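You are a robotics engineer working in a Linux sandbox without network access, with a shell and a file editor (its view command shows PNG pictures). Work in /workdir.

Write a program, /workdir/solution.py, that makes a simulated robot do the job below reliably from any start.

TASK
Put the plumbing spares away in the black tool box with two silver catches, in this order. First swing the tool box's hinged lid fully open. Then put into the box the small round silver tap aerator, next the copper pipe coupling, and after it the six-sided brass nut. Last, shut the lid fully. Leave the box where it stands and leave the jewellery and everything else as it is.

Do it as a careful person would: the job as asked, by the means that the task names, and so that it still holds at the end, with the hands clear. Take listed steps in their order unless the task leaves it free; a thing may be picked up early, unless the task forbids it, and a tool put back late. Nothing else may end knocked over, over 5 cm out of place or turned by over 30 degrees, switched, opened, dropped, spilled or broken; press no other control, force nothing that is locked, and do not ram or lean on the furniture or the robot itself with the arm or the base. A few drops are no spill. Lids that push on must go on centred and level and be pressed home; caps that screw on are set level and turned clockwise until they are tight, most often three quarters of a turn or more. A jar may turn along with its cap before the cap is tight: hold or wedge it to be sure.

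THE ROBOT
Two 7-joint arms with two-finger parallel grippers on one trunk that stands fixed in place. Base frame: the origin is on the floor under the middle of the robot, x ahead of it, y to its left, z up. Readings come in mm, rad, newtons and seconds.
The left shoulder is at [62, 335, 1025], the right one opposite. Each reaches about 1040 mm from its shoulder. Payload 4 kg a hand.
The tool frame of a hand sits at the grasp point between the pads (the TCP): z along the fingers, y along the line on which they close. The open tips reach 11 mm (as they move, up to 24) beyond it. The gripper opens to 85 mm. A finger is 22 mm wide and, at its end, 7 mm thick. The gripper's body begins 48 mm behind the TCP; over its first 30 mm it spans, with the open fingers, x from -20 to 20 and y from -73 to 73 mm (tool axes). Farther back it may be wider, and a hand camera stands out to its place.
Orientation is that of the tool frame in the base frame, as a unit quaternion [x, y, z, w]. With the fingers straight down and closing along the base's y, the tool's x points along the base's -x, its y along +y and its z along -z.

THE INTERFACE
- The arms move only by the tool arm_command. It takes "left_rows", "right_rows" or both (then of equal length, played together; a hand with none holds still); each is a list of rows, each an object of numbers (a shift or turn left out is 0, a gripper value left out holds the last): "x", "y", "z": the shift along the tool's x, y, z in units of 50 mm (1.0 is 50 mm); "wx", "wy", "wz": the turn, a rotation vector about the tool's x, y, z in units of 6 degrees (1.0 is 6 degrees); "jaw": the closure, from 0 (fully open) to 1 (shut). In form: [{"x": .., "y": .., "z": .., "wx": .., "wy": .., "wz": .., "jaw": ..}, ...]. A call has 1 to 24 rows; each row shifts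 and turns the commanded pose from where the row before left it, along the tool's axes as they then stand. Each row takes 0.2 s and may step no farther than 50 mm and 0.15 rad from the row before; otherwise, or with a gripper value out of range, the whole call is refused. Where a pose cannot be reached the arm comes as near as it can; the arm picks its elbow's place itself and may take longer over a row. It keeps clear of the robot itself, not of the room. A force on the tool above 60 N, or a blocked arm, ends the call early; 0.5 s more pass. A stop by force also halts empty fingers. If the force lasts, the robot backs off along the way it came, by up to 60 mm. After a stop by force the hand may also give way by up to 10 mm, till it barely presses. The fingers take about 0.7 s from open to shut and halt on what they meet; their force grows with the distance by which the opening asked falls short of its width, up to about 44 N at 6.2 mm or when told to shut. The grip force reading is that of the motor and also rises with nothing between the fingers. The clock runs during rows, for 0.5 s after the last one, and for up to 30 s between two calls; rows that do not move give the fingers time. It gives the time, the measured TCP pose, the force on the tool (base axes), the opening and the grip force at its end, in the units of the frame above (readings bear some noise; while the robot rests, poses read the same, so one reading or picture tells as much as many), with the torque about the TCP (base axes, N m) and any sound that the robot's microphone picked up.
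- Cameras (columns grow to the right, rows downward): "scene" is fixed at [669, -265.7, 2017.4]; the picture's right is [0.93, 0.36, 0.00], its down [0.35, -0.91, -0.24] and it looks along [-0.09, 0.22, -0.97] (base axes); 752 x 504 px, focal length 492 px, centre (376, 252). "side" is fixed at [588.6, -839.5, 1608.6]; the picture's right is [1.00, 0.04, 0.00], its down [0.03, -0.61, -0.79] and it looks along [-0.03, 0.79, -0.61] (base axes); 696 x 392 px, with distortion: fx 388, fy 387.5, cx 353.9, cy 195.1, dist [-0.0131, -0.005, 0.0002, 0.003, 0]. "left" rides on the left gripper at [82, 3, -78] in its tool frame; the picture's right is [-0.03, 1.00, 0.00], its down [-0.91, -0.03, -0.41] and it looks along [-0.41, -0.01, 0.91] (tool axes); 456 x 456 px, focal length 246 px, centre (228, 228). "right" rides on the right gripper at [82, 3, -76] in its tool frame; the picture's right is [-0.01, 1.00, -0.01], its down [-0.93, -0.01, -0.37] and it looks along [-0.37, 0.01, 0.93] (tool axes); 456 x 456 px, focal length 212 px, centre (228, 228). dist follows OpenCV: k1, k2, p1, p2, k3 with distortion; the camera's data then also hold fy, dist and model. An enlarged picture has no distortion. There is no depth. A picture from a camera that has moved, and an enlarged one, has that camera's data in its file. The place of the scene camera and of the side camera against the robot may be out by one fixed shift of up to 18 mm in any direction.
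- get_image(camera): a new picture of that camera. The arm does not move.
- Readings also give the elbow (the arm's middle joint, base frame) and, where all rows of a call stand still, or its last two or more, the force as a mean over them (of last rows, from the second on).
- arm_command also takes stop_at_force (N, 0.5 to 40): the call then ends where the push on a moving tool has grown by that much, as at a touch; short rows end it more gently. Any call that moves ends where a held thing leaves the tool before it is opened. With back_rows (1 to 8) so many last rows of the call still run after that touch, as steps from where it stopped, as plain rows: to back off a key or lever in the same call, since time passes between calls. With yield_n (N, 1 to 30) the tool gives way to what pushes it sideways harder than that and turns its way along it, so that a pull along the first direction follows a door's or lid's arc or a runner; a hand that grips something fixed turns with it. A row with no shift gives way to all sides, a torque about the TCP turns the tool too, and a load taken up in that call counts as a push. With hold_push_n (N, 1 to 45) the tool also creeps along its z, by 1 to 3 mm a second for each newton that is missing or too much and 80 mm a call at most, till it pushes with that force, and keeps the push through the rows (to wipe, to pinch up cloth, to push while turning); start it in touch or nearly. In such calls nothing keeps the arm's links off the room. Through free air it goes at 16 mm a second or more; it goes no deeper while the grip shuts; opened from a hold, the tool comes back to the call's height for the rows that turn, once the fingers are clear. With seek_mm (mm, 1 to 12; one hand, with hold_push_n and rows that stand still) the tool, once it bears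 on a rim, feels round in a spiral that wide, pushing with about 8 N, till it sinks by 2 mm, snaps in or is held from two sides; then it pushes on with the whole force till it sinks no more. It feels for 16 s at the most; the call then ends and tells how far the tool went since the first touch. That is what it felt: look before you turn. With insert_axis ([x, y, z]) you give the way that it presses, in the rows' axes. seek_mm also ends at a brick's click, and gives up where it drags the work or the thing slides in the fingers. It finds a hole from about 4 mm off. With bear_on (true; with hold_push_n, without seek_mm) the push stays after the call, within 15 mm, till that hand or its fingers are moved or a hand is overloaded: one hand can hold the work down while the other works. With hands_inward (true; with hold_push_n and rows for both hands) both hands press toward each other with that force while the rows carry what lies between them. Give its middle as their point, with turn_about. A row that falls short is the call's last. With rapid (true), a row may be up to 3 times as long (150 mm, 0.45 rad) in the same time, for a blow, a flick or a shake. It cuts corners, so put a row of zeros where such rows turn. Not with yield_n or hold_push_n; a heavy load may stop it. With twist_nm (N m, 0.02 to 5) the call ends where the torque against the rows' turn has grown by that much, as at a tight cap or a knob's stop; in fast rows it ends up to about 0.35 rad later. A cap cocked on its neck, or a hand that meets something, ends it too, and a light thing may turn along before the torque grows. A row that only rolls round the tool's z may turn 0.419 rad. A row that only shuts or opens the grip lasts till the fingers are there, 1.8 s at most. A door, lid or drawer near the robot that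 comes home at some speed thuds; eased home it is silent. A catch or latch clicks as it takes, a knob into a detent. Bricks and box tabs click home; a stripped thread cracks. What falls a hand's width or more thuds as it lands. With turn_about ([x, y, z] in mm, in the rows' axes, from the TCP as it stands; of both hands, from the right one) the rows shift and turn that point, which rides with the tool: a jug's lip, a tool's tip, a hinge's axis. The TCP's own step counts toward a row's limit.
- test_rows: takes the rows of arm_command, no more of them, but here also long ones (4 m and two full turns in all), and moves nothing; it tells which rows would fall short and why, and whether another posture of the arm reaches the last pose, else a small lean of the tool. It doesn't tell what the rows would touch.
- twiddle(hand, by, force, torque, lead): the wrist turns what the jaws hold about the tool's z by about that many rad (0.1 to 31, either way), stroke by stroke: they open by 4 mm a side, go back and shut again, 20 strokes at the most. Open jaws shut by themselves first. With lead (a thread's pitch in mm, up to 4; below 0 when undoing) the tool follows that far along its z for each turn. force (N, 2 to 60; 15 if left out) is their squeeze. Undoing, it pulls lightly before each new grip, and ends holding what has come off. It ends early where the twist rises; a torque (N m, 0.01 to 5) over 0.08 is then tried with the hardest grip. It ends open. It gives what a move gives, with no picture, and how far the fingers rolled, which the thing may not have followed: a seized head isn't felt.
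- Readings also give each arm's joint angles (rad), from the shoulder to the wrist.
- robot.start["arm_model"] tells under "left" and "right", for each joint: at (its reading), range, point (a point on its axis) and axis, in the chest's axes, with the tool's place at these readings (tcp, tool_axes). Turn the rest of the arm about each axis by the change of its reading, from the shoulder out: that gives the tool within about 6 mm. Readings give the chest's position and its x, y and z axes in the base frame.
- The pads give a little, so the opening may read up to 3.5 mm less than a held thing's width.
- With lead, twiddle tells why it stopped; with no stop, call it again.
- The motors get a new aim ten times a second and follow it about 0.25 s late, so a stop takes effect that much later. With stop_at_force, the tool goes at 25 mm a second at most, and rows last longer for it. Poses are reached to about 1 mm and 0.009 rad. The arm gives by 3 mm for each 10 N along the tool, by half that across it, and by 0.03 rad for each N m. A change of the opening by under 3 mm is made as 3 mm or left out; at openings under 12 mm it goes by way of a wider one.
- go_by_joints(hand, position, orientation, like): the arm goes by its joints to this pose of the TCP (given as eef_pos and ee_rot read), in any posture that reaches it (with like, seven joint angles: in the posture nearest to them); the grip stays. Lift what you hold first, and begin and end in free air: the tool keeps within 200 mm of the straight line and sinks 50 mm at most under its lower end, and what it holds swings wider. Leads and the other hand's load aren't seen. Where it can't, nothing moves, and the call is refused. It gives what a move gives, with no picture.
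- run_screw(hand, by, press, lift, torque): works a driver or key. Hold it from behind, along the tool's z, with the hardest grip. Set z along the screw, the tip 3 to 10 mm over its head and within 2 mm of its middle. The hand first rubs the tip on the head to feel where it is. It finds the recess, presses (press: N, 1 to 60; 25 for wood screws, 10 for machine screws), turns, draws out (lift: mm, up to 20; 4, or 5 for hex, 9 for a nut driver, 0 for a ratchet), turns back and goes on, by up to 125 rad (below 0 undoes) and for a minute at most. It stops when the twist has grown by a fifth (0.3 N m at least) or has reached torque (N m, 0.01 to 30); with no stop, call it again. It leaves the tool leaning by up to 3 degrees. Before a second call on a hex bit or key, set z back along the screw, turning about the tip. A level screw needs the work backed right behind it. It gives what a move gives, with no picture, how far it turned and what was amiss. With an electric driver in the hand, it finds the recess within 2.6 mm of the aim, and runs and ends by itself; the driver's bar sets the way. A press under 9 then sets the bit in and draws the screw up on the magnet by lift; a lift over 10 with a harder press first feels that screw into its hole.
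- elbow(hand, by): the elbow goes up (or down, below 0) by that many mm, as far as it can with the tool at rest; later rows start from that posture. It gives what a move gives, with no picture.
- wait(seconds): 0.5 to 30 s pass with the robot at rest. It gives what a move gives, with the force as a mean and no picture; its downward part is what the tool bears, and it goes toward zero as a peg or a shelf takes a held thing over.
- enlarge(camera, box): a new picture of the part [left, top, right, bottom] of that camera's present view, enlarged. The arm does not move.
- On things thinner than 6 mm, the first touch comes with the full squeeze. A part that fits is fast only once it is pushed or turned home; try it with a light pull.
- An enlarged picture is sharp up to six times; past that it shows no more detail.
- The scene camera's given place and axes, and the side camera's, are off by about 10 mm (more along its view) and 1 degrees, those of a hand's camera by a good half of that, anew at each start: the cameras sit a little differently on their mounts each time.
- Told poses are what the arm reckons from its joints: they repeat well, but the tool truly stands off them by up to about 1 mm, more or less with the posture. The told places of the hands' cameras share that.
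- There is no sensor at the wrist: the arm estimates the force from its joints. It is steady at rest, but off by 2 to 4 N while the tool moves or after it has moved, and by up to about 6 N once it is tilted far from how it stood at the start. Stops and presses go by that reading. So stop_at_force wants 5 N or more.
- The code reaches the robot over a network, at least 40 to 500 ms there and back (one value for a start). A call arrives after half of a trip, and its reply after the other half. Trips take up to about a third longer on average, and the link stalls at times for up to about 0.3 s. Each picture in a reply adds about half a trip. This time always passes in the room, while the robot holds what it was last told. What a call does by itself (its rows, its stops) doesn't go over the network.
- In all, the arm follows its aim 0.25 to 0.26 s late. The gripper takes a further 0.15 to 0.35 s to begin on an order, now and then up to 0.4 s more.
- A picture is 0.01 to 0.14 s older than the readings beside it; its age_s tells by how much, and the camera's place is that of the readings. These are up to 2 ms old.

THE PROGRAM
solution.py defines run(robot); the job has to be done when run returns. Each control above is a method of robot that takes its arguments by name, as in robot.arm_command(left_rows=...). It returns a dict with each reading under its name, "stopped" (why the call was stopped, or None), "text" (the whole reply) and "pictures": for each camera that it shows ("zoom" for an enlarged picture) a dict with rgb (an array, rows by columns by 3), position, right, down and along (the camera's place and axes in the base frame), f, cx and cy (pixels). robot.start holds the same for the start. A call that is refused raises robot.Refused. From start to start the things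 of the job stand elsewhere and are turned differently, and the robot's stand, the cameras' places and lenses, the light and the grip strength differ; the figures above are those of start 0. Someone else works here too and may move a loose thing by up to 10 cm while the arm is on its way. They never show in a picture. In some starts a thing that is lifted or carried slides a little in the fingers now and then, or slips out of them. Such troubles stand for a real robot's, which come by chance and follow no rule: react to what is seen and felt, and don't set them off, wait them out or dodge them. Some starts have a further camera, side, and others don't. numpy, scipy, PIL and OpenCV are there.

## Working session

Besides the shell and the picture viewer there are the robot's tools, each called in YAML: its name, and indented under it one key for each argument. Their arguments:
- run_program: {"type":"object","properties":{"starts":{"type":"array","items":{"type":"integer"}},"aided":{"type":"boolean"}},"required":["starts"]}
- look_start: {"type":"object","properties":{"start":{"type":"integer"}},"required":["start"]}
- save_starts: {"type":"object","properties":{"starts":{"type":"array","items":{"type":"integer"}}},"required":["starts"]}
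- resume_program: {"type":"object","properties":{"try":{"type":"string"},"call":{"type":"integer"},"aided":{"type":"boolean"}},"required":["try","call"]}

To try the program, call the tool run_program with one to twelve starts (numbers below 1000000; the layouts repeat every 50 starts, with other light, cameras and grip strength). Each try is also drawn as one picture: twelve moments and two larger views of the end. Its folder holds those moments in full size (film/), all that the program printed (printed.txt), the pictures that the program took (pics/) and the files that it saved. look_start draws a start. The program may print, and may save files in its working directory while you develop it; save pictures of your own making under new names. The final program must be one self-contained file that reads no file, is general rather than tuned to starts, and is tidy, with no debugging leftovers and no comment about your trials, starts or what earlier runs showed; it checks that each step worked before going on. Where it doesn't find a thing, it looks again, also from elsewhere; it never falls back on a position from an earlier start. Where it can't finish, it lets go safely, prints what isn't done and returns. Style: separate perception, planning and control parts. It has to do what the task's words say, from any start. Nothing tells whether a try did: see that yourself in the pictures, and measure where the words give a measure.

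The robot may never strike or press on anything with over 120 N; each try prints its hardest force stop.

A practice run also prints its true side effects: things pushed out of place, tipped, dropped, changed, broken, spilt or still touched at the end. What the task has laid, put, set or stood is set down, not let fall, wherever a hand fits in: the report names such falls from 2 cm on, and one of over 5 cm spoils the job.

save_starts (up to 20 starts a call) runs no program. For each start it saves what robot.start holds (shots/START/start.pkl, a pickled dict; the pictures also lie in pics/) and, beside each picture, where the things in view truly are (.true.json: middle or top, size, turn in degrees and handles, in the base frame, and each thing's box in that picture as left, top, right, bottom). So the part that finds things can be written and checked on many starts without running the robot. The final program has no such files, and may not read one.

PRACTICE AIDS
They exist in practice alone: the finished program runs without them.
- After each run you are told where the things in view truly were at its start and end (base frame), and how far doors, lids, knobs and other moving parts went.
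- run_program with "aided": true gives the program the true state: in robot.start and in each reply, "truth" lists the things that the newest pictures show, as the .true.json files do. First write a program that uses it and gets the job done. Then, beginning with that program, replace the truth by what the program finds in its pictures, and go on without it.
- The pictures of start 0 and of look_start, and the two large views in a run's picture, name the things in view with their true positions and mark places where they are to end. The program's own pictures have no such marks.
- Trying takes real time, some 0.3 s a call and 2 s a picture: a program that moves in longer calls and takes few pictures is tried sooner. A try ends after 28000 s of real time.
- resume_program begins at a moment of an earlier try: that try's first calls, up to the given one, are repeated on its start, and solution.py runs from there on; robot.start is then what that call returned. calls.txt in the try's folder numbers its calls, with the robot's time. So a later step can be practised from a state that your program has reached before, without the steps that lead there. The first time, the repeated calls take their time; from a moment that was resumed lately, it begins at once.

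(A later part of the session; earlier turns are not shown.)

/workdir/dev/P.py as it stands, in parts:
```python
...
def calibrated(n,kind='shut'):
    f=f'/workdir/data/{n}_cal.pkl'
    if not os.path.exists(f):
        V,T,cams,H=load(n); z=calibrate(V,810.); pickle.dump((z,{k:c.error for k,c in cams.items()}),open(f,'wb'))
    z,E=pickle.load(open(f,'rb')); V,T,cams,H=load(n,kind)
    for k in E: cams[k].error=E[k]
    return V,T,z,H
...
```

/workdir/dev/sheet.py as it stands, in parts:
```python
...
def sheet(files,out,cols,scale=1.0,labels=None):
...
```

```bash
cd /workdir && cat src/d_kin.py src/e_route.py src/f_plans.py
```

```text
# ----------------------------------------------------------------------------
# Planning: the arms
# ----------------------------------------------------------------------------

WRIST_TO_TCP = 309.5
FINGER_HALF_WIDTH = 11.0
FINGER_THICKNESS = 7.0
FULL_OPENING = 85.0
LEAST_LEAN = 0.08
JOINT_MARGIN = np.array([0.1, 0.1, 0.1, 0.12, 0.1, 0.04, 0.1])


def tip_reach(opening):
    """How far the finger tips stand beyond the TCP."""
    return float(np.interp(opening, [0, 20, 40, 60, 75, 85], [24.2, 24.0, 22.6, 19.2, 15.0, 11.0]))


def hand_balls(opening):
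    """Balls (x, y, z, radius in tool axes) that fill the hand, its camera and the wrist."""
    tip, inner = tip_reach(opening), opening / 2
    knuckle = np.array([np.interp(opening, [0, 43, 85], [52, 58, 63]), np.interp(opening, [0, 85], [-62, -72])])
    root = np.array([inner + 18, tip - 50])
    balls = []
    for s in (-1, 1):
        balls += [(x, s * (inner + 3.5), tip - back, 4) for x in (-7.5, 0, 7.5) for back in (3.5, 11, 19, 27, 35)]
        for t in np.linspace(0, 1, 5):
            y, z = root + t * (knuckle - root)
            balls += [(x, s * y, z, 11) for x in (-9, 9)]
        balls += [(0, s * 14, -68, 21), (0, s * 42, -84, 22), (60, s * 22, -170, 28)]
    balls += [(0, 0, -100, 38), (0, 0, -130, 40), (86, 0, -104, 26), (60, 0, -128, 16), (-38, 0, -105, 25)]
    balls += [(0, 0, z, 48) for z in (-175, -210, -245, -280, -310)]
    return np.array(balls, float)


class Chain:
    """Kinematics of one arm."""

    def __init__(self, model, chest):
        self.at = np.array(model["at"])
        self.low, self.high = np.array(model["range"]).T
        self.points = chest.world(np.array(model["point"]))
        self.axes = np.array([unit(a) for a in model["axis"]]) @ chest.R.T
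        tool = np.array(model["tool_axes"])
        self.tool = chest.then(Pose(np.array(model["tcp"]), axes_zx(tool[2], tool[0])))
        self.shoulder = np.array([*self.points[0, :2], self.points[1, 2]])
        self.upper = norm(self.points[3] - self.points[1])
        self.fore = norm(self.points[5] - self.points[3])
        shoulder_axis = self.forward(np.zeros(7))[2][1]
        self.facing = math.atan2(-shoulder_axis[0], shoulder_axis[1])

    def forward(self, q):
        """The tool's pose, and a point on each joint's axis and its direction."""
        R, t = EYE, np.zeros(3)
        points, axes = np.empty((7, 3)), np.empty((7, 3))
        for i, vector in enumerate(self.axes * (q - self.at)[:, None]):
            points[i] = R @ self.points[i] + t
            axes[i] = R @ self.axes[i]
            R = R @ cv2.Rodrigues(vector)[0]
            t = points[i] - R @ self.points[i]
        return Pose(R @ self.tool.p + t, R @ self.tool.R), points, axes

    def solve(self, goal, q, rounds=8):
        """The posture next to q that gives the goal, as the arm itself would pick it, or None."""
        for _ in range(rounds):
            pose, points, axes = self.forward(q)
            error = np.concatenate([(goal.p - pose.p) / 300, turn_vector(goal.R @ pose.R.T)])
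            if np.abs(error).max() < 2e-3:
                return q
            J = np.vstack([cross(axes.T, (pose.p - points).T) / 300, axes.T])
            step = J.T @ np.linalg.solve(J @ J.T + 2e-4 * np.eye(6), error)
            q = q + step / max(1.0, np.abs(step).max() / 0.4)
        return None

    def slack(self, q):
        """How far the joints are from the ends of their useful range."""
        return float((np.minimum(q - self.low, self.high - q) - JOINT_MARGIN).min())

    @staticmethod
    def is_upright(q):
        """Whether the upper arm leans out ahead with the elbow on top, from where the arm's choices can be foreseen."""
        return q[1] > LEAST_LEAN and abs(q[2]) < 1.6

    def stretch(self, goal):
        """Distance from the shoulder to the wrist, as a share of the greatest."""
        return norm(goal.p - goal.R[:, 2] * WRIST_TO_TCP - self.shoulder) / (self.upper + self.fore)

    def postures(self, goal):
        """The postures with the elbow straight up that give the goal."""
        span = goal.p - goal.R[:, 2] * WRIST_TO_TCP - self.shoulder
        bend = (span @ span - self.upper ** 2 - self.fore ** 2) / (2 * self.upper * self.fore)
        if not -0.8 < bend < 0.99:
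            return []
        q = np.zeros(7)
        q[0] = self.facing - math.atan2(span[1], span[0])
        q[3] = math.acos(bend)
        q[1] = math.atan2(norm(span[:2]), span[2]) - math.atan2(self.fore * math.sin(q[3]), self.upper + self.fore * bend)
        straight, _, axes = self.forward(q)
        basis = axes_zy(axes[4], axes[5])
        W = basis.T @ goal.R @ straight.R.T @ basis
        found = []
        for s in (1, -1):
            q[4:] = math.atan2(s * W[1, 2], s * W[0, 2]), s * math.acos(np.clip(W[2, 2], -1, 1)), math.atan2(s * W[2, 1], -s * W[2, 0])
            exact = self.solve(goal, q.copy()) if self.slack(q) > -0.1 else None
            if exact is not None and self.slack(exact) > 0 and self.is_upright(exact):
                found.append(exact)
        return found

    def raised(self, q):
        """The posture after the elbow is brought up with the tool at rest."""
        pose = self.forward(q)[0]
        for _ in range(40):
            after = self.solve(pose, q - np.sign(q[2]) * np.array([0.1, 0, 0.1, 0, 0, 0, 0]))
            if abs(q[2]) < 0.35 or after is None or self.slack(after) < min(0.0, self.slack(q)):
                break
            q = after
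        return q

    def follow(self, poses, q):
        """The postures that the arm goes through along these poses, or None if it cannot."""
        first = self.slack(q)
        postures = []
        for i, pose in enumerate(poses):
            least = min(0.0, first + 0.005 * (i - 1))
            after = self.solve(pose, q)
            if after is None or self.slack(after) < least or np.abs(after - q).max() > 0.9:
                return None
            if q[1] > LEAST_LEAN / 2 > after[1]:
                return None
            q = after
            postures.append(q)
        return postures

    def balls(self, q, hand):
        """Balls in the base frame that fill the hand and then the arm."""
        pose, points, _ = self.forward(q)
        t = np.linspace(0.125, 1, 8)[:, None]
        links = np.vstack([points[5] + t * (points[3] - points[5]), points[3] + t * (points[1] - points[3])])
        return np.column_stack([np.vstack([pose.world(hand[:, :3]), links]), np.r_[hand[:, 3], np.full(16, 54.0)]])


class Room:
    """What an arm has to keep clear of: cuboids, and the balls of the other arm."""

    def __init__(self, blocks, other=None):
        self.blocks, self.other = list(blocks), other
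        self.R = np.array([b.pose.R for b in self.blocks])
        self.p = np.array([b.pose.p @ b.pose.R for b in self.blocks])[:, None]
        self.half = np.array([b.half for b in self.blocks])[:, None]

    def without(self, *names):
        return Room([b for b in self.blocks if b.name not in names], self.other)

    def plus(self, blocks):
        return Room(self.blocks + list(blocks), self.other)

    def clearance(self, balls):
        d = np.abs(balls[:, :3] @ self.R - self.p) - self.half
        outside = np.maximum(d, 0)
        gaps = np.sqrt((outside * outside).sum(axis=2)) + np.minimum(d.max(axis=2), 0)
        least = (gaps - balls[:, 3]).min()
        if self.other is not None:
            mine, other = balls[balls[:, 3] > 5], self.other[self.other[:, 3] > 5]
            apart = np.linalg.norm(mine[:, None, :3] - other[:, :3], axis=2) - mine[:, 3:] - other[:, 3]
            least = min(least, apart.min() - 25)
        return float(least)


class Router:
    """Finds ways through free air for one arm."""

    def __init__(self, chain, hand, room, margin=25.0):
        self.chain, self.hand, self.room, self.margin = chain, hand, room, margin

    def clearance(self, q):
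        return self.room.clearance(self.chain.balls(q, self.hand))

    def route(self, q, start, goal, accept=lambda q: True):
        """Poses that lead to the goal and end in a posture that `accept` takes, or None."""
        for corners in self._candidates(q, start, goal):
            poses = sample(corners)
            postures = self.chain.follow(poses, q)
            if postures and self.chain.is_upright(postures[-1]) and self._is_free([q] + postures) and accept(postures[-1]):
                return poses
        return None

    def _is_free(self, postures):
        first, last = self.clearance(postures[0]), self.clearance(postures[-1])
        for i, (a, b) in enumerate(zip(postures, postures[1:])):
            wanted = min(self.margin, first - 1 + 2 * i, last - 1 + 2 * (len(postures) - 2 - i))
            if self.clearance(b) < wanted or self.clearance((a + b) / 2) < wanted:
                return False
        return last > 0

    def _by_joints(self, postures):
        poses = []
        for a, b in zip(postures, postures[1:]):
            n = max(1, math.ceil(np.abs(b - a).max() / 0.02))
            poses += [self.chain.forward(a + (b - a) * i / n)[0] for i in range(n)]
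        kept = poses[:1]
        for pose, after in zip(poses[1:], poses[2:]):
            if norm(after.p - kept[-1].p) > 39 or norm(turn_vector(kept[-1].R.T @ after.R)) > 0.125:
                kept.append(pose)
        return kept[1:]

    def _candidates(self, q, start, goal):
        lifts = [(0, 0), (0, 80), (80, 0), (80, 80), (0, 180), (180, 0), (180, 180), (0, 300), (300, 0), (300, 300)]
        ends = []
        for up_start, up_goal in lifts:
            head = [start, start.shifted(UP * up_start)][:2 if up_start else 1]
            tail = [goal.shifted(UP * up_goal), goal][0 if up_goal else 1:]
            raised = self.chain.follow([start] + sample(head), q)
            if raised:
                yield head + tail
                for posture in sorted(self.chain.postures(tail[0]), key=lambda p: norm(p - q)):
                    ends.append((head, raised[-1], posture, tail))
                    yield head + self._by_joints([raised[-1], posture]) + tail
        chance = np.random.default_rng(0)
        for i in range(80 if ends else 0):
            head, a, b, tail = ends[i % len(ends)]
            vias = [p + chance.normal(size=7) * [0.2, 0, 0, 0, 0.3, 0.25, 0.1] * min(i / 20, 1.5) for p in (a, b)]
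            for via in vias:
                via[1], via[3] = chance.uniform(0.15, 0.4), chance.uniform(0.7, 1.4)
            vias = [np.clip(p, self.chain.low + 0.2, self.chain.high - 0.2) for p in vias]
            yield head + self._by_joints([a, *(vias, vias[:1], vias[1:])[chance.integers(3)], b]) + tail


# ----------------------------------------------------------------------------
# Planning: the steps of the job
# ----------------------------------------------------------------------------


class Stroke(namedtuple("Stroke", "steps balls margin")):
    """Close work for one hand: poses, each with the room to keep clear of there (or None)."""

    @property
    def start(self):
        return self.steps[0][0]

    def works_from(self, chain, q):
        postures = chain.follow([pose for pose, _ in self.steps], q)
        return postures is not None and all(
            room is None or room.clearance(chain.balls(posture, self.balls)) >= self.margin
            for posture, (_, room) in zip(postures, self.steps))

    def feasible(self, chain):
        return (all(chain.stretch(pose) < 0.985 for pose, _ in self.steps)
                and any(self.works_from(chain, q) for q in chain.postures(self.start)))


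class Fingertip:
    """The shut fingers, pointing so that an edge or a corner of their tip meets the face with this normal."""

    def __init__(self, normal, pointing, skew=0.0):
        self.normal, self.square = normal, skew == 0
        self.R = axes_zx(pointing, UP) @ turn([skew, 0, 0])
        towards = np.sign(np.round(-normal @ self.R, 2))
        self.point = np.array([FINGER_HALF_WIDTH * towards[0], FINGER_THICKNESS * towards[1], tip_reach(0)])

    @classmethod
    def on_wall(cls, normal, dip, skew):
        return cls(normal, -normal * math.cos(dip) - UP * math.sin(dip), skew)

    def at(self, spot, off=0.0, up=0.0, roll=0.0):
        spot = spot + self.normal * off + UP * up
        return placing(self.point, spot, self.R).turned(self.normal * roll, spot)


def behind_the_fingers(opening):
    balls = hand_balls(opening)
    return balls[balls[:, 3] > 5]


BLADE_ROLL = 0.35
BLADE_OPENING = 16.0


def wedge_strokes(chain, room, spot, normal, pries):
    """Ways to set the finger tips into the seam at this spot, each with the rolls that it allows, the best first."""
    balls = behind_the_fingers(0)
    choices = itertools.product((42, 47, 36, 52), range(-60, 61, 10))
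    for dip, skew in sorted(choices, key=lambda c: abs(c[0] - 42) + 2 * abs(c[1])):
        tip = Fingertip.on_wall(normal, rad(dip), rad(skew))
        steps = [(tip.at(spot, 30, 30), room), (tip.at(spot, 8, 14), room), (tip.at(spot, 0, -6), room), (tip.at(spot, -28), None)]
        for rolls in ((1, -1), (1,), (-1,)) if tip.square and pries else ((),):
            more = [step for k in rolls for step in (
                (tip.at(spot, -28, 0, k * BLADE_ROLL), None), (tip.at(spot, 0, 0, k * BLADE_ROLL), room), (tip.at(spot), None))]
            stroke = Stroke(steps + more, balls, 3.0)
            if stroke.feasible(chain):
                yield stroke, (tip, rolls)
                break


def seam_stations(box):
    """Pairs of opposite spots on the seam as {side: (spot, outward normal, whether the lid parts there)}."""
    def by_side(a, b):
        return dict(zip(SIDES, (a, b) if a[1] @ LEFT > 0 else (b, a)))

    near = -np.sign(box.along @ AHEAD)
    ends = [by_side(*[(box.pose.world([out, e * box.END, box.SEAM]), e * box.along, True) for e in (1, -1)])
            for out in (174, 150, 125, 100)]
    faces = [by_side((box.pose.world([box.FRONT, near * s, box.SEAM]), box.front, True),
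                     (box.pose.world([box.REAR, near * s, box.SEAM]), -box.front, False)) for s in (65, 160)]
    return ends + faces if abs(box.along @ LEFT) > 0.7 else faces + ends


def lid_spot(box, end, out, angle):
    """A point on the lid's end wall, so far out from the hinge."""
    return box.lid(angle).world([out, end * (box.END - 3), 19])


def clamp_strokes(chain, room, box, end, out, angles):
    """Ways for a finger tip on this end of the lid to go with it through the angles, the best first."""
    rooms = [room.plus(box.blocks(angle)) for angle in angles]
    choices = itertools.product(range(12, 60, 9), range(-60, 61, 10))
    for dip, skew in sorted(choices, key=lambda c: -math.cos(rad(c[0])) * math.cos(rad(c[1]))):
        tip = Fingertip.on_wall(end * box.along, rad(dip), rad(skew))
        spots = [lid_spot(box, end, out, angle) for angle in angles]
        steps = [(tip.at(spots[0], 30), rooms[0])]
        for spot, around in zip(spots, rooms):
            steps += [(tip.at(spot), around), (tip.at(spot, -18), None)]
        stroke = Stroke(steps + [(tip.at(spots[-1], 30), rooms[-1])], behind_the_fingers(0), 3.0)
        if stroke.feasible(chain):
            yield stroke, tip


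HANDLE_OPENING = 42.0


def handle_strokes(chain, room, box, angles):
    """Ways to take the carrying handle and go with it through the angles; gives the grip in the lid's frame."""
    rooms = [room.plus(box.blocks(angle)).without("handle") for angle in angles]
    for lean, end in itertools.product((50, 42, 58, 34, 65, 25), (1, -1)):
        R = axes_zx(np.array([0, -end * math.sin(rad(lean)), -math.cos(rad(lean))]), UP)
        low_edge = (-FINGER_HALF_WIDTH, 0, tip_reach(box.HANDLE_WIDTH))
        grip = placing(low_edge, np.array([box.MIDDLE, end * 35, box.LID_TOP + 3.5]), R)
        away = grip.shifted(UP * 45)
        steps = [(box.lid(angles[0]).then(away), rooms[0])]
        steps += [(box.lid(angle).then(grip), around) for angle, around in zip(angles, rooms)]
        stroke = Stroke(steps + [(box.lid(angles[-1]).then(away), rooms[-1])], behind_the_fingers(HANDLE_OPENING), 3.0)
        if stroke.feasible(chain):
            yield stroke, grip


def press_strokes(chain, room, box):
    """Ways to press on the top of the lid near its front with the shut fingers, the best first."""
    room = room.plus(box.blocks(box.AJAR))
    spots = [box.pose.world([out, s, box.LID_TOP]) for out in (175, 150) for s in (-120, -60, 0, 60, 120)]
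    choices = [(spot, dip) for dip in (85, 70, 55) for spot in sorted(spots, key=lambda p: norm(p - chain.shoulder))]
    for spot, dip in choices:
        outward = unit((spot - chain.shoulder) * [1, 1, 0])
        tip = Fingertip(UP, outward * math.cos(rad(dip)) - UP * math.sin(rad(dip)))
        stroke = Stroke([(tip.at(spot, 45), room), (tip.at(spot), room), (tip.at(spot, -25), None)], behind_the_fingers(0), 3.0)
        if stroke.feasible(chain):
            yield stroke, (tip, spot)


def camera_goal(mount, place, target, roll):
    """The tool's pose that has the camera at `place` looking at `target`, the picture's top toward `roll`."""
    view = axes_zy(np.asarray(target, float) - place, -heading(roll))
    return Pose(np.asarray(place, float), view).then(mount.inverse())


def rest_pose(side):
    s = 1 if side == "left" else -1
    return Pose(np.array([350.0, s * 640, 1250]), axes_zx(heading(s * 0.8, rad(82)), UP))
```

```bash
cd /workdir && cat src/g_rig.py src/h_job.py dev/e24.py dev/xscene.py dev/xbase.py dev/mk.sh dev/ed.py
```

```text
# ----------------------------------------------------------------------------
# Control: the robot
# ----------------------------------------------------------------------------

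ROWS_PER_CALL = 24


class Hand:
    """One arm with its latest readings and the pose that it was last told."""

    def __init__(self, side, start):
        self.side = side
        chest = Pose(np.array(start["chest position"], float), np.array(start["chest axes"], float).T)
        self.chain = Chain(start["arm_model"][side], chest)
        self.read(start)
        self.aim = self.pose

    def read(self, reply):
        def value(name):
            return np.array(reply[f"{self.side}_{name}"], float)

        self.pose = Pose(value("eef_pos"), Rotation.from_quat(value("ee_rot")).as_matrix())
        self.q = value("joint angles")
        self.force = value("mean force" if f"{self.side}_mean force" in reply else "ft_force")
        self.moment = value("moment")
        self.opening = float(value("gripper_width"))


class Rig:
    """Plays poses on the two arms."""

    def __init__(self, robot):
        self.robot = robot
        self.hands = {side: Hand(side, robot.start) for side in SIDES}
        self.text = ""

    def other(self, hand):
        return self.hands[SIDES[hand.side == "left"]]

    def take(self, reply):
        """Reads a reply; tells whether the call ran through as it was asked."""
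        for hand in self.hands.values():
            hand.read(reply)
        self.text = reply["text"]
        for hand in self.hands.values():
            if reply["stopped"] or f"{hand.side} hand out of reach" in self.text:
                hand.aim = hand.pose
        return not reply["stopped"] and "out of reach" not in self.text

    def play(self, paths, settle=0, **options):
        """Plays one row for each pose of each hand's path, and `settle` still rows after them."""
        count = max(map(len, paths.values())) + settle
        for first in range(0, count, ROWS_PER_CALL):
            rows = {}
            for hand, poses in paths.items():
                rows[f"{hand.side}_rows"] = [
                    self._row(hand, poses[min(i, len(poses) - 1)]) for i in range(first, min(count, first + ROWS_PER_CALL))]
            if not self.take(self.robot.arm_command(**rows, **options)):
                return False
        return True

    def move(self, hand, *corners, mm=40.0, angle=0.13, **options):
        return self.play({hand: sample([hand.aim, *corners], mm, angle)}, **options)

    def move_together(self, goals, mm=10.0, angle=0.03, **options):
        n = max(len(sample([hand.aim, goal], mm, angle)) for hand, goal in goals.items())
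        paths = {}
        for hand, goal in goals.items():
            swing = turn_vector(hand.aim.R.T @ goal.R)
            paths[hand] = [Pose(hand.aim.p + (goal.p - hand.aim.p) * i / n, hand.aim.R @ turn(swing * i / n)) for i in range(1, n + 1)]
        return self.play(paths, **options)

    def set_opening(self, opening, *hands):
        row = {"jaw": float(np.clip(1 - opening / FULL_OPENING, 0, 1))}
        self.take(self.robot.arm_command(**{f"{hand.side}_rows": [row, {"x": 0.0}, {"x": 0.0}] for hand in hands}))

    def raise_elbow(self, hand):
        self.take(self.robot.elbow(hand=hand.side, by=300))

    def wait(self, seconds=0.5):
        self.take(self.robot.wait(seconds=seconds))

    @staticmethod
    def _row(hand, pose):
        shift = hand.aim.local(pose.p) / 50
        swing = turn_vector(hand.aim.R.T @ pose.R) / rad(6)
        hand.aim = pose
        return dict(zip(("x", "y", "z", "wx", "wy", "wz"), map(float, [*shift, *swing])))


# ----------------------------------------------------------------------------
# Control: the job
# ----------------------------------------------------------------------------


class Mover:
    """Takes the arms through free air."""

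    def __init__(self, rig):
        self.rig = rig

    def room(self, hand, blocks):
        other = self.rig.other(hand)
        return Room(blocks, other.chain.balls(other.q, hand_balls(other.opening)))

    def travel(self, hand, goal, blocks, accept=lambda q: True):
        """Goes to the goal; tells whether the arm got there in a posture that `accept` takes."""
        for _ in range(3):
            if abs(hand.q[2]) > 0.7 and hand.q[1] > LEAST_LEAN:
                self.rig.raise_elbow(hand)
            hand.aim = hand.pose
            router = Router(hand.chain, hand_balls(hand.opening), self.room(hand, blocks))
            path = router.route(hand.q, hand.aim, goal, lambda q: accept(q) or accept(hand.chain.raised(q)))
            if path is None:
                return False
            if self.rig.play({hand: path}, settle=1):
                if not accept(hand.q):
                    self.rig.raise_elbow(hand)
                return accept(hand.q)
        return False

    def begin(self, hand, choices, blocks, tries=4):
        """Goes to the start of the first stroke that can be reached and returns what came with it."""
        for stroke, detail in itertools.islice(choices, tries):
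            if self.travel(hand, stroke.start, blocks, lambda q: stroke.works_from(hand.chain, q)):
                return detail
        return None

    def rest(self, hand, blocks):
        if norm(hand.aim.p - rest_pose(hand.side).p) > 20:
            self.travel(hand, rest_pose(hand.side), blocks)


class LidWork:
    """Frees the lid from its catch, swings it and presses it home."""

    def __init__(self, rig, mover, scene):
        self.rig, self.mover, self.scene = rig, mover, scene
        self.hands = list(rig.hands.values())

    def unlatch(self):
        """Squeezes the box from two sides with the finger tips' edges in the seam and twists them like blades."""
        box, blocks = self.scene.box, self.scene.blocks()
        room = Room(blocks)
        for station in seam_stations(box):
            best = [next(wedge_strokes(h.chain, room, *station[h.side]), None) for h in self.hands]
            if not all(best) or not any(rolls for _, (_, rolls) in best):
                continue
            self.rig.set_opening(0, *self.hands)
            chosen = {h: self.mover.begin(h, wedge_strokes(h.chain, room, *station[h.side]), blocks) for h in self.hands}
            if not all(chosen.values()):
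                continue
            tips = {h: chosen[h][0] for h in self.hands}
            spots = {h: station[h.side][0] for h in self.hands}
            trace(self, 'wedge', box.pose.local(spots[self.hands[0]]), [(c[0].R[:, 2].round(2).tolist(), c[1]) for c in chosen.values()])
            for h in self.hands:
                if chosen[h][1]: self.rig.set_opening(BLADE_OPENING, h)
            freed = self._pry(tips, spots, {h: chosen[h][1] for h in self.hands})
            self._let_go({h: tips[h].at(spots[h], 25, 8) for h in self.hands})
            return freed
        raise Trouble("the hands cannot get at the lid's seam")

    def _pry(self, tips, spots, rolls):
        def go(off, up=0.0, beat=0, mm=3.0):
            goals = {}
            for h, tip in tips.items():
                roll = BLADE_ROLL * rolls[h][beat // 2 % len(rolls[h])] if rolls[h] and beat % 2 else 0.0
                goal = tip.at(spots[h], off, up + lift[h], roll)
                goals[h] = goal.turned(sag[h], goal.world(tip.point))
            done = self.rig.move_together(goals, mm=mm, angle=0.05, settle=3)
            trace(self, 'pry', off, up, beat, tips, zero)
            return done

        def touch(h):
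            return h.pose.world(tips[h].point)

        def span():
            return sum(touch(h) @ tips[h].normal for h in tips)

        lift, sag = {h: 0.0 for h in tips}, {h: np.zeros(3) for h in tips}
        zero = None
        go(7, 14, mm=10)
        zero = {h: h.force for h in tips}
        go(-8, 14)
        go(-8, -12)
        shut = span()
        lift = {h: (touch(h) - spots[h]) @ UP for h in tips}
        depth = 17.0
        go(-depth)
        push = np.mean([(h.force - zero[h]) @ tips[h].normal for h in tips])
        depth = float(np.clip(depth * PRY_FORCE / max(push, 1.0), depth, 28))
        for h in tips:
            lift[h] += float(np.clip(0.5 * ((h.force - zero[h]) @ UP + 1), -2, 3))
            sag[h] = turn_vector(tips[h].R @ h.pose.R.T) * depth / 17 * UP
        for beat in range(7):
            done = go(-depth, beat=beat)
            if span() < shut - 5:
                return True
            if not done:
                break
        return False

    def _let_go(self, goals):
        for _ in range(3):
            if self.rig.move_together(goals, mm=5, angle=0.06, settle=1):
                break

    def swing(self, start, finish):
        box, room = self.scene.box, Room(self.scene.fixed)
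        angles = np.linspace(start, finish, 8)
        ends = {h: np.sign(box.along @ LEFT) * (1 if h.side == "left" else -1) for h in self.hands}
        blocks = self.scene.blocks()
        for out in (165, 140, 115):
            if all(next(clamp_strokes(h.chain, room, box, ends[h], out, angles), None) for h in self.hands):
                self.rig.set_opening(0, *self.hands)
                tips = {h: self.mover.begin(h, clamp_strokes(h.chain, room, box, ends[h], out, angles), blocks) for h in self.hands}
                if all(tips.values()):
                    return self._swing_between_hands(tips, ends, out, angles)
        for hand in sorted(self.hands, key=lambda h: h.chain.shoulder @ box.front):
            if next(handle_strokes(hand.chain, room, box, angles), None):
                self.mover.rest(self.rig.other(hand), blocks)
                self.rig.set_opening(HANDLE_OPENING, hand)
                grip = self.mover.begin(hand, handle_strokes(hand.chain, room, box, angles), blocks)
                if grip:
                    return self._swing_by_handle(hand, grip, angles)
        raise Trouble("the hands cannot follow the lid")

    def _swing_between_hands(self, tips, ends, out, angles):
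        box = self.scene.box

        def poses(angle, off):
            return {h: tips[h].at(lid_spot(box, ends[h], out, angle), off) for h in self.hands}

        opening = angles[-1] > angles[0]
        first = angles[0] + (rad(2.5) if opening else 0.0)
        last = angles[-1] + (rad(1.5) if opening else -rad(1.0))
        self.rig.move_together(poses(angles[0] - rad(1.5) * opening, 6))
        self.rig.move_together(poses(first, -CLAMP_DEPTH), mm=3, settle=2)
        trace(self, 'clamped', [(t.R[:, 2].round(2)) for t in tips.values()], out)
        arc = [poses(angle, -CLAMP_DEPTH) for angle in eased(first, last)]
        done = self.rig.play({h: [p[h] for p in arc] for h in self.hands}, settle=2)
        trace(self, 'swung')
        self._let_go({h: tips[h].at(h.pose.world(tips[h].point), 30) for h in self.hands})
        trace(self, 'free')
        return done

    def _swing_by_handle(self, hand, grip, angles):
        box = self.scene.box
        opening = angles[-1] > angles[0]
        last = angles[-1] + (0.0 if opening else -rad(3.0))
        self.rig.move(hand, box.lid(angles[0]).then(grip), mm=8, settle=1)
        self.rig.set_opening(0, hand)
        trace(self, 'gripped', hand.side, hand.opening, grip.R[:, 2].round(2))
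        done = self.rig.play({hand: [box.lid(angle).then(grip) for angle in eased(angles[0], last)]}, settle=2)
        trace(self, 'swung', hand.opening, hand.force)
        self.rig.set_opening(HANDLE_OPENING, hand)
        self._let_go({hand: hand.aim.shifted(hand.aim.R @ grip.R.T @ UP * 45)})
        trace(self, 'free')
        return done

    def press_home(self):
        """Presses on the lid till its catch takes."""
        box, blocks = self.scene.box, self.scene.blocks()
        front = box.pose.world([box.FRONT, 0, 0])
        for hand in sorted(self.hands, key=lambda h: norm(h.chain.shoulder - front)):
            self.rig.set_opening(0, hand)
            chosen = self.mover.begin(hand, press_strokes(hand.chain, Room(self.scene.fixed), box), blocks)
            if chosen:
                tip, spot = chosen
                self.rig.move(hand, tip.at(spot, 14), mm=10, settle=3)
                zero = hand.force
                for depth in (2, 7, 12, 17, 22):
                    self.rig.move(hand, tip.at(spot, -depth), mm=3, settle=3)
                    push = (hand.force - zero) @ UP
                    trace(self, 'press', depth, push, (hand.pose.world(tip.point) - spot).round(1))
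                    if "click" in self.rig.text or push > 30:
                        break
                self._let_go({hand: tip.at(spot, 45)})
                return


PRY_FORCE = 27.0
CLAMP_DEPTH = 15.0


def eased(first, last):
    """Angles from first to last that begin and end slowly."""
    n = max(4, math.ceil(abs(last - first) / rad(2.4)))
    return first + (last - first) * (1 - np.cos(np.pi * np.arange(1, n + 1) / n)) / 2


LOG=[]
def trace(w,tag,*a):
    t=lid_truth(w.rig.robot.get_image(camera='scene')) if tag!='pry' else None
    if tag=='pry':
        off,up,roll,tips,zero=a
        if zero is None or roll<1: return
        B=w.scene.box.pose
        s='%.0f %.0f %.1f '%(off,up,roll)+' '.join('[%.1f h%.1f P%.0f z%.0f]'%((h.pose.world(tp.point)-B.p)@tp.normal,B.local(h.pose.world(tp.point))[2],(h.force-zero[h])@tp.normal,(h.force-zero[h])[2]) for h,tp in tips.items())
        print(s,*notes(w.rig.text))
    else: print(tag,t and t['now'],t and w.scene.box.pose.local(t['pivot']).round(),*a,*notes(w.rig.text))
class Scene:
    def __init__(s,t):
        s.see(t); s.angle=0; O=Pose(np.zeros(3),EYE); z=s.box.worktop
        s.fixed=[block('top',O,(400,-2000,0),(1500,2000,z+30)),block('pole',O,(-40,-40,0),(40,40,2000)),block('far',O,(540,-2000,0),(1500,-620,1240))]
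    def see(s,t):
        B=true_box(t); c=B.world([106.5,0,0]); s.box=ToolBox(c[0],c[1],math.atan2(B.R[1,0],B.R[0,0]),B.p[2]-124)
    def blocks(s): return s.fixed+s.box.blocks(s.angle)

VIEWS={'right':[((600,-400,1270),-10,72,0),((720,-360,1240),65,62,0),((620,-190,1300),15,72,0),((550,-70,1200),35,52,0),((600,50,1300),35,66,20)],
 'left':[((660,560,1200),-60,54,0),((620,420,1300),15,72,0),((600,200,1215),-15,56,0),((620,200,1320),-10,70,0),((610,-50,1280),-40,64,-20)]}
def view_pose(p,yaw,dip,roll): return placing((82,0,-78),np.array(p,float),axes_zx(heading(rad(yaw),rad(dip)),UP)@turn([0,0,rad(roll)]))
def survey(rig,mover,robot,blocks,name,pick=slice(None)):
    shots=[]
    for h in rig.hands.values(): mover.rest(h,blocks)
    r=robot.get_image(camera='scene'); shots.append(dict(side='scene',pic=r['pictures']['scene'],truth=r.get('truth'),qs={k:h.q for k,h in rig.hands.items()}))
    for h in rig.hands.values():
        for place,*v in VIEWS[h.side][pick]:
            if mover.travel(h,view_pose(place,*v),blocks):
                rig.wait()
                r=robot.get_image(camera=h.side); shots.append(dict(side=h.side,pic=r['pictures'].get(h.side),tool=tuple(h.pose),opening=h.opening,truth=r.get('truth'),qs={k:h.q for k,h in rig.hands.items()}))
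            else: print('no view',h.side,place)
        mover.rest(h,blocks)
    pickle.dump(dict(start=robot.start,shots=shots),open(name+'.pkl','wb'))
def run(robot):
    rig=Rig(robot); mover=Mover(rig); sc=Scene(lid_truth(robot.start))
    survey(rig,mover,robot,sc.fixed+[block('top',Pose(np.zeros(3),EYE),(380,-2000,0),(1500,2000,1050))],'shut')
    w=LidWork(rig,mover,sc)
    ok=w.unlatch(); print('UNLATCH',ok)
    if not ok and not hasattr(robot,'calls'): return
    sc.see(lid_truth(robot.get_image(camera='scene'))); sc.angle=ToolBox.AJAR
    w.swing(ToolBox.AJAR,ToolBox.OPEN); sc.angle=ToolBox.OPEN
    for h in rig.hands.values(): mover.rest(h,sc.blocks())
    rig.set_opening(85,*rig.hands.values())
    survey(rig,mover,robot,sc.blocks(),'open',slice(1,None))
    w.swing(ToolBox.OPEN,0); sc.angle=0
    w.press_home()
    for h in rig.hands.values(): mover.rest(h,sc.blocks())
LOG=[]
def trace(w,tag,*a):
    t=lid_truth(w.rig.robot.get_image(camera='scene')) if tag!='pry' else None
    if tag=='pry':
        off,up,roll,tips,zero=a
        if zero is None or up>0: return
        B=w.scene.box.pose
        s='%.0f %.0f %.1f '%(off,up,roll)+' '.join('[%.1f h%.1f P%.0f z%.0f]'%((h.pose.world(tp.point)-B.p)@tp.normal,B.local(h.pose.world(tp.point))[2],(h.force-zero[h])@tp.normal,(h.force-zero[h])[2]) for h,tp in tips.items())
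        print(s,*notes(w.rig.text))
    else: print(tag,t and t['now'],t and w.scene.box.pose.local(t['pivot']).round(),*a,*notes(w.rig.text))
class Scene:
    def __init__(s,t):
        s.see(t); s.angle=0; O=Pose(np.zeros(3),EYE); z=s.box.worktop
        s.fixed=[block('top',O,(400,-2000,0),(1500,2000,z+30)),block('pole',O,(-40,-40,0),(40,40,2000)),block('far',O,(540,-2000,0),(1500,-620,1240))]
    def see(s,t):
        B=true_box(t); c=B.world([106.5,0,0]); s.box=ToolBox(c[0],c[1],math.atan2(B.R[1,0],B.R[0,0]),B.p[2]-124)
    def blocks(s): return s.fixed+s.box.blocks(s.angle)
import pickle
np.set_printoptions(precision=2,suppress=True,linewidth=200)
def notes(t): return [l[:100] for l in t.split('\n') if l.split(':')[0].replace(' ','_').split('_')[0] not in ('time','left','right','chest','stops') or 'reach' in l]
_take=Rig.take
def take(s,reply):
    if reply['stopped'] or ('out of reach' in reply['text'] and 'row 1' not in reply['text']):
        print('STOP',round(reply['time']),notes(reply['text']),[(np.round(reply[k+'_eef_pos']).tolist(),np.round(reply[k+'_ft_force']).tolist()) for k in SIDES])
    return _take(s,reply)
Rig.take=take
def lid_truth(rep):
    for t in rep.get('truth',[]):
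        if t['name']=='tool box lid': return t
def true_box(t):
    a=-unit(t['axis']); a[2]=0; a=unit(a)
    if t['now']<30:
        f=np.array(t['handles'][0])-t['pivot']; f[2]=0; a=cross(UP,unit(f))
    return Pose(np.array(t['pivot'],float),np.column_stack([cross(a,UP),a,UP]))
def simple_room(B):
    O=Pose(np.zeros(3),EYE); z=B.p[2]-124
    return [block('top',O,(380,-2000,0),(1500,2000,z+25)),block('pole',O,(-40,-40,0),(40,40,2000)),block('box',B,(4,-196,-124),(209,196,54)),block('handle',B,(95,-85,50),(118,85,74))]
def travel(rig,hand,goal,blocks,then=()):
    o=rig.other(hand); room=Room(blocks,o.chain.balls(o.q,hand_balls(o.opening)))
    path=Router(hand.chain,hand_balls(hand.opening),room).route(hand.q,hand.aim,goal,lambda q: not then or hand.chain.follow(sample([goal,*then]),q) is not None)
    if path is None: raise Trouble('no route '+hand.side)
    if not rig.play({hand:path}): print('travel',notes(rig.text))
#!/bin/bash
cd /workdir; cat src/*.py dev/xbase.py dev/$1.py > solution.py
def sub(f,a,b,c=1):
    f='/workdir/'+f; s=open(f).read(); assert a in s,(f,a); open(f,'w').write(s.replace(a,b) if c==0 else s.replace(a,b,c))
def between(f,a,b,new):
    """replace from the start of a up to (not including) b; b None = end"""
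    f='/workdir/'+f; s=open(f).read(); i=s.index(a); j=s.index(b,i+1) if b else len(s); open(f,'w').write(s[:i]+new+s[j:])
```

```bash
cd /workdir && cat dev/P.py dev/dry.py dev/dryall.sh dev/tp.py dev/tf.py dev/tools.py dev/sheet.py; ls runs | tail -8; ls data view | head -60
```

```text
"""loads all src pieces + data helpers"""
import glob,pickle,time,sys,os
from sheet import sheet
VERB=[0]
def DEBUG(*a):
    if VERB[0]: print(*[round(float(x),2) if isinstance(x,(float,np.floating)) else x for x in a])
for _f in sorted(glob.glob('/workdir/src/*.py')): exec(compile(open(_f).read(),_f,'exec'))
exec(open('/workdir/dev/xbase.py').read())
STARTS=sorted(int(os.path.basename(f).split('_')[0]) for f in glob.glob('/workdir/data/*_shut.pkl'))
def load(n,kind='shut',cams=None):
    D=pickle.load(open(f'/workdir/data/{n}_{kind}.pkl','rb')); cams=cams or {k:Camera(k) for k in ('scene','left','right')}
    H={k:Hand(k,D['start']) for k in SIDES}; T={}; V=[]
    for s in D['shots']:
        balls=np.vstack([H[k].chain.balls(s['qs'][k],hand_balls(85)) for k in SIDES])
        V.append(View(cams[s['side']],s['pic'],balls))
        for t in s['truth'] or []: T[t['name']]=t
    return V,T,cams,H
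def calibrated(n,kind='shut'):
    f=f'/workdir/data/{n}_cal.pkl'
    if not os.path.exists(f):
        V,T,cams,H=load(n); z=calibrate(V,810.); pickle.dump((z,{k:c.error for k,c in cams.items()}),open(f,'wb'))
    z,E=pickle.load(open(f,'rb')); V,T,cams,H=load(n,kind)
    for k in E: cams[k].error=E[k]
    return V,T,z,H
def tbox(T):
    B=true_box(T['tool box lid']); c=B.world([106.5,0,0]); return ToolBox(c[0],c[1],math.atan2(B.R[1,0],B.R[0,0]),B.p[2]-124)
def show(a): 
    a=np.asarray(a)
    if a.dtype==bool: a=a*255
    a=np.clip(a,0,255).astype(np.uint8)[::-1,::-1]
    return np.ascontiguousarray(a[:,:,::-1] if a.ndim==3 else np.dstack([a]*3))
"""Kinematic stand-in for the robot: python dry.py START [solution file]"""
import sys,json,glob,pickle,runpy,numpy as np
from scipy.spatial.transform import Rotation as Rot
def truth(i):
    T={}
    for f in glob.glob(f'/workdir/shots/{i}/pics/*.true.json'):
        for t in json.load(open(f))['things']: T[t['name']]=t
    return T
class Fake:
    class Refused(Exception): pass
    def __init__(s,i,M):
        s.M=M; s.start=pickle.load(open(f'/workdir/shots/{i}/start.pkl','rb')); s.start['truth']=list(truth(i).values()); s.now=dict(s.start); s.now['text']=''
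        s.h={k:M['Hand'](k,s.start) for k in ('left','right')}; s.calls=0; s.rows=0
    def arm_command(s,left_rows=None,right_rows=None,**kw):
        s.calls+=1; s.now=dict(s.now); s.now['text']=''
        for k,rows in (('left',left_rows),('right',right_rows)):
            h=s.h[k]
            assert not rows or len(rows)<=24
            for r in rows or []:
                s.rows+=1
                d=np.array([r.get(c,0) for c in 'xyz'])*50; w=np.radians(6)*np.array([r.get('w'+c,0) for c in 'xyz']); m=3 if kw.get('rapid') else 1
                assert np.linalg.norm(d)<=50*m and np.linalg.norm(w)<=0.15*m,(d,w)
                h.aim=s.M['Pose'](h.aim.world(d),h.aim.R@Rot.from_rotvec(w).as_matrix())
                q=h.chain.solve(h.aim,h.q)
                if q is None or (q<h.chain.low-.015).any() or (q>h.chain.high+.015).any(): print('FAKE: out of reach',k,q); s.now['text']=k+' hand out of reach'; h.aim=h.chain.forward(h.q)[0]; break
                h.q=q
                if 'jaw' in r: s.now[k+'_gripper_width']=85*(1-r['jaw'])
            s.now[k+'_eef_pos']=list(h.aim.p); s.now[k+'_ee_rot']=list(Rot.from_matrix(h.aim.R).as_quat()); s.now[k+'_joint angles']=list(h.q)
        return s.now
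    def elbow(s,hand,by):
        h=s.h[hand]; h.q=h.chain.raised(h.q); s.now=dict(s.now); s.now[hand+'_joint angles']=list(h.q); s.now['text']=''; return s.now
    def get_image(s,camera): return s.now
    def enlarge(s,camera,box): return s.now
    def wait(s,seconds): return s.now
if __name__=='__main__':
    M=runpy.run_path('/workdir/solution.py')
    for i in sys.argv[1:]: M['run'](Fake(int(i)%50,M))
#!/bin/bash
cd /tmp; f(){ echo "$1: $(python /workdir/dev/dry.py $1 2>&1 | grep -E "FAKE|no view|Trouble:|Error|$PAT" | sed 's/array//g; s/-0.0 \[[-0. ]*\]//; s/  */ /g' | cut -c1-120 | tr '\n' '|')"; }; export -f f; export PAT=$1; shift
OMP_NUM_THREADS=1 xargs -n1 -P2 bash -c 'f $0' <<< "$@"
from P import *
N=('scaled tap aerator','copper coupling','brass union nut')
ims=[]; ns=[int(a) for a in sys.argv[1:]] or STARTS
for n in ns:
    V,T,z,H=calibrated(n); b=find_box(V,z,LID_TOP)[0]; t=time.time()
    C=Clutter(z); C.add(V,b.blocks(0)); t1=time.time()
    R=C.relief([block('b',b.pose,(-4,-205,0),(217,205,1))]); g=Grid(*WORK_AREA,1.5); out=[]
    im=cv2.applyColorMap((np.searchsorted(C.LEVELS,R.heights)*28).astype(np.uint8),cv2.COLORMAP_TURBO)[::-1,::-1]; ims.append(im)
    for sp,k in zip(SPARES,N):
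        M=merge([s for v in V for s in sight(v,sp,g,z,b.blocks(0))]); M=sorted([m._replace(score=m.score*ramp(C.bare_share(m.xy),-0.1,0.4)) for m in M],key=lambda m:-m.score); c=np.array(T[k]['centre'][:2])
        good=[m for m in M if norm(m.xy-c)<12]; bad=[m for m in M if norm(m.xy-c)>=12]
        per=(360,180,60)[N.index(k)]
        out.append(('%.1f %s %dx%d y%d'%(good[0].score,(good[0].xy-c).round(1),good[0].length,good[0].width,(math.degrees(good[0].yaw)-T[k]['yaw']+per/2)%per-per/2) if good else 'MISS')+(' / %.1f %s'%(bad[0].score,bad[0].xy.round()) if bad else ''))
    print(n,'%.1fs %.1fs'%(t1-t,time.time()-t1),' | '.join(out))
sheet(ims,'../view/s.png',3,0.85,ns)
from P import *
N=('scaled tap aerator','copper coupling','brass union nut'); g=Grid(*WORK_AREA,1.5); F=[[],[],[]]; G=[[],[],[]]
for n in [int(a) for a in sys.argv[1:]] or STARTS:
    V,T,z,H=calibrated(n); b=tbox(T); C=Clutter(z); C.add(V,b.blocks(0))
    for i,(sp,k) in enumerate(zip(SPARES,N)):
        for v in V:
            for s in sight(v,sp,g,z,b.blocks(0)):
                s=s._replace(score=s.score*ramp(C.bare_share(s.xy),-0.1,0.4))
                im=show(v.warp(Grid(s.xy-36,s.xy+36,0.65).at(z+sp.look_height),v.rgb)[0]*1.3)
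                (G if norm(s.xy-T[k]['centre'][:2])<12 else F)[i].append((round(s.score,2),n,im))
ims=[];lab=[]
for i in range(3):
    print(np.percentile([x[0] for x in G[i]],[5,25,50,75]))
    for L in (sorted(F[i],key=lambda x:-x[0])[:11],sorted(G[i],key=lambda x:x[0])[:5]): ims+=[x[2] for x in L]; lab+=['%s %d'%x[:2] for x in L]
sheet(ims,'../view/t.png',16,1,lab)
import json,cv2,numpy as np,pickle,glob
from sheet import sheet
def load(path):
    c=json.load(open(path.replace('.png','.json')))
    for k in ('position','right','down','along'): c[k]=np.array(c[k])
    c['rgb']=cv2.imread(path)[:,:,::-1].copy(); return c
def proj(c,P):
    d=np.asarray(P,float)-c['position']; z=d@c['along']; x=d@c['right']/z; y=d@c['down']/z
    if 'dist' in c and c['dist'] is not None:
        k1,k2,p1,p2,k3=c['dist']; r=x*x+y*y; g=1+k1*r+k2*r*r+k3*r**3
        x,y=x*g+2*p1*x*y+p2*(r+2*x*x),y*g+p1*(r+2*y*y)+2*p2*x*y
    return np.stack([c['cx']+c['f']*x,c['cy']+c.get('fy',c['f'])*y],-1)
def rect(c,o,eu,ev,ur,vr,s=2.0,grid=20,gain=1.0,off=0.5):
    u=np.arange(ur[0],ur[1],1/s); v=np.arange(vr[0],vr[1],1/s)
    P=o+u[None,:,None]*eu+v[:,None,None]*ev
    uv=(proj(c,P)-off).astype(np.float32)
    im=cv2.remap(c['rgb'],uv[...,0],uv[...,1],cv2.INTER_CUBIC)[:,:,::-1]
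    im=np.clip(im*float(gain),0,255).astype(np.uint8).copy()
    if grid:
        for a in range(int(np.ceil(ur[0]/grid))*grid,int(ur[1]),grid):
            for b in range(int(np.ceil(vr[0]/grid))*grid,int(vr[1]),grid):
                cv2.circle(im,(int((a-ur[0])*s),int((b-vr[0])*s)),2 if (a%100==0 and b%100==0) else 1,(0,0,255) if a==0 or b==0 else (0,255,0),-1)
    return im
import sys,cv2,numpy as np
def sheet(files,out,cols,scale=1.0,labels=None):
    ims=[]
    for i,f in enumerate(files):
        im=cv2.imread(f) if isinstance(f,str) else f
        if im is None: im=np.zeros((100,100,3),np.uint8)
        im=cv2.resize(im,None,fx=scale,fy=scale,interpolation=cv2.INTER_AREA if scale<1 else cv2.INTER_CUBIC)
        im=im.copy()
        cv2.putText(im,str(labels[i] if labels else i),(4,16),0,0.55,(0,255,255),2)
        ims.append(im)
    h=max(i.shape[0] for i in ims);w=max(i.shape[1] for i in ims)
    rows=(len(ims)+cols-1)//cols
    S=np.zeros((rows*h,cols*w,3),np.uint8)
    for k,im in enumerate(ims):
        S[k//cols*h:k//cols*h+im.shape[0],k%cols*w:k%cols*w+im.shape[1]]=im
    cv2.imwrite(out,S)
034_start10
034_start6
035_start50
035_start51
035_start57
035_start65
035_start66
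035_start79
data:
50_cal.pkl
50_open.pkl
50_shut.pkl
51_cal.pkl
51_open.pkl
51_shut.pkl
57_cal.pkl
57_open.pkl
57_shut.pkl
65_cal.pkl
65_open.pkl
65_shut.pkl
66_cal.pkl
66_open.pkl
66_shut.pkl
79_cal.pkl
79_open.pkl
79_shut.pkl

view:
a.png
s.png
s0.png
s1.png
sc0.png
sc12.png
sc6.png
t.png
```

```bash
cd /workdir/dev && cat > /tmp/v.py <<'E'
import sys; sys.path.insert(0,'/workdir/dev')
from P import *
V,T,z,H=calibrated(50,'open')
sheet([v.rgb[:,:,::-1] for v in V[1:]],'/workdir/view/s.png',4,0.9)
for k,t in T.items(): print(k,{a:(np.round(b).tolist() if not isinstance(b,(str,dict)) else b) for a,b in t.items() if a in('centre','size','top','yaw')})
E
python /tmp/v.py
```

```text
tool box lid {'centre': [755.0, 368.0, 1029.0]}
scaled tap aerator {'centre': [710.0, -377.0, 822.0], 'size': [26.0, 25.0, 20.0], 'yaw': 83.0}
tool box {'centre': [782.0, 196.0, 873.0], 'size': [400.0, 208.0, 123.0], 'yaw': 9.0}
copper coupling {'centre': [663.0, -232.0, 821.0], 'size': [40.0, 18.0, 18.0], 'yaw': 115.0}
brass union nut {'centre': [637.0, -38.0, 818.0], 'size': [28.0, 24.0, 13.0], 'yaw': -108.0}
weekly pill box Monday lid {'centre': [758.0, -220.0, 839.0]}
weekly pill box Tuesday lid {'centre': [762.0, -246.0, 834.0]}
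weekly pill box Sunday lid {'centre': [787.0, -373.0, 840.0]}
weekly pill box Saturday lid {'centre': [782.0, -348.0, 839.0]}
weekly pill box Wednesday lid {'centre': [767.0, -271.0, 834.0]}
weekly pill box Friday lid {'centre': [776.0, -322.0, 834.0]}
weekly pill box Thursday lid {'centre': [771.0, -297.0, 834.0]}
weekly pill box {'centre': [773.0, -296.0, 822.0], 'size': [182.0, 36.0, 20.0], 'yaw': -80.0}
```

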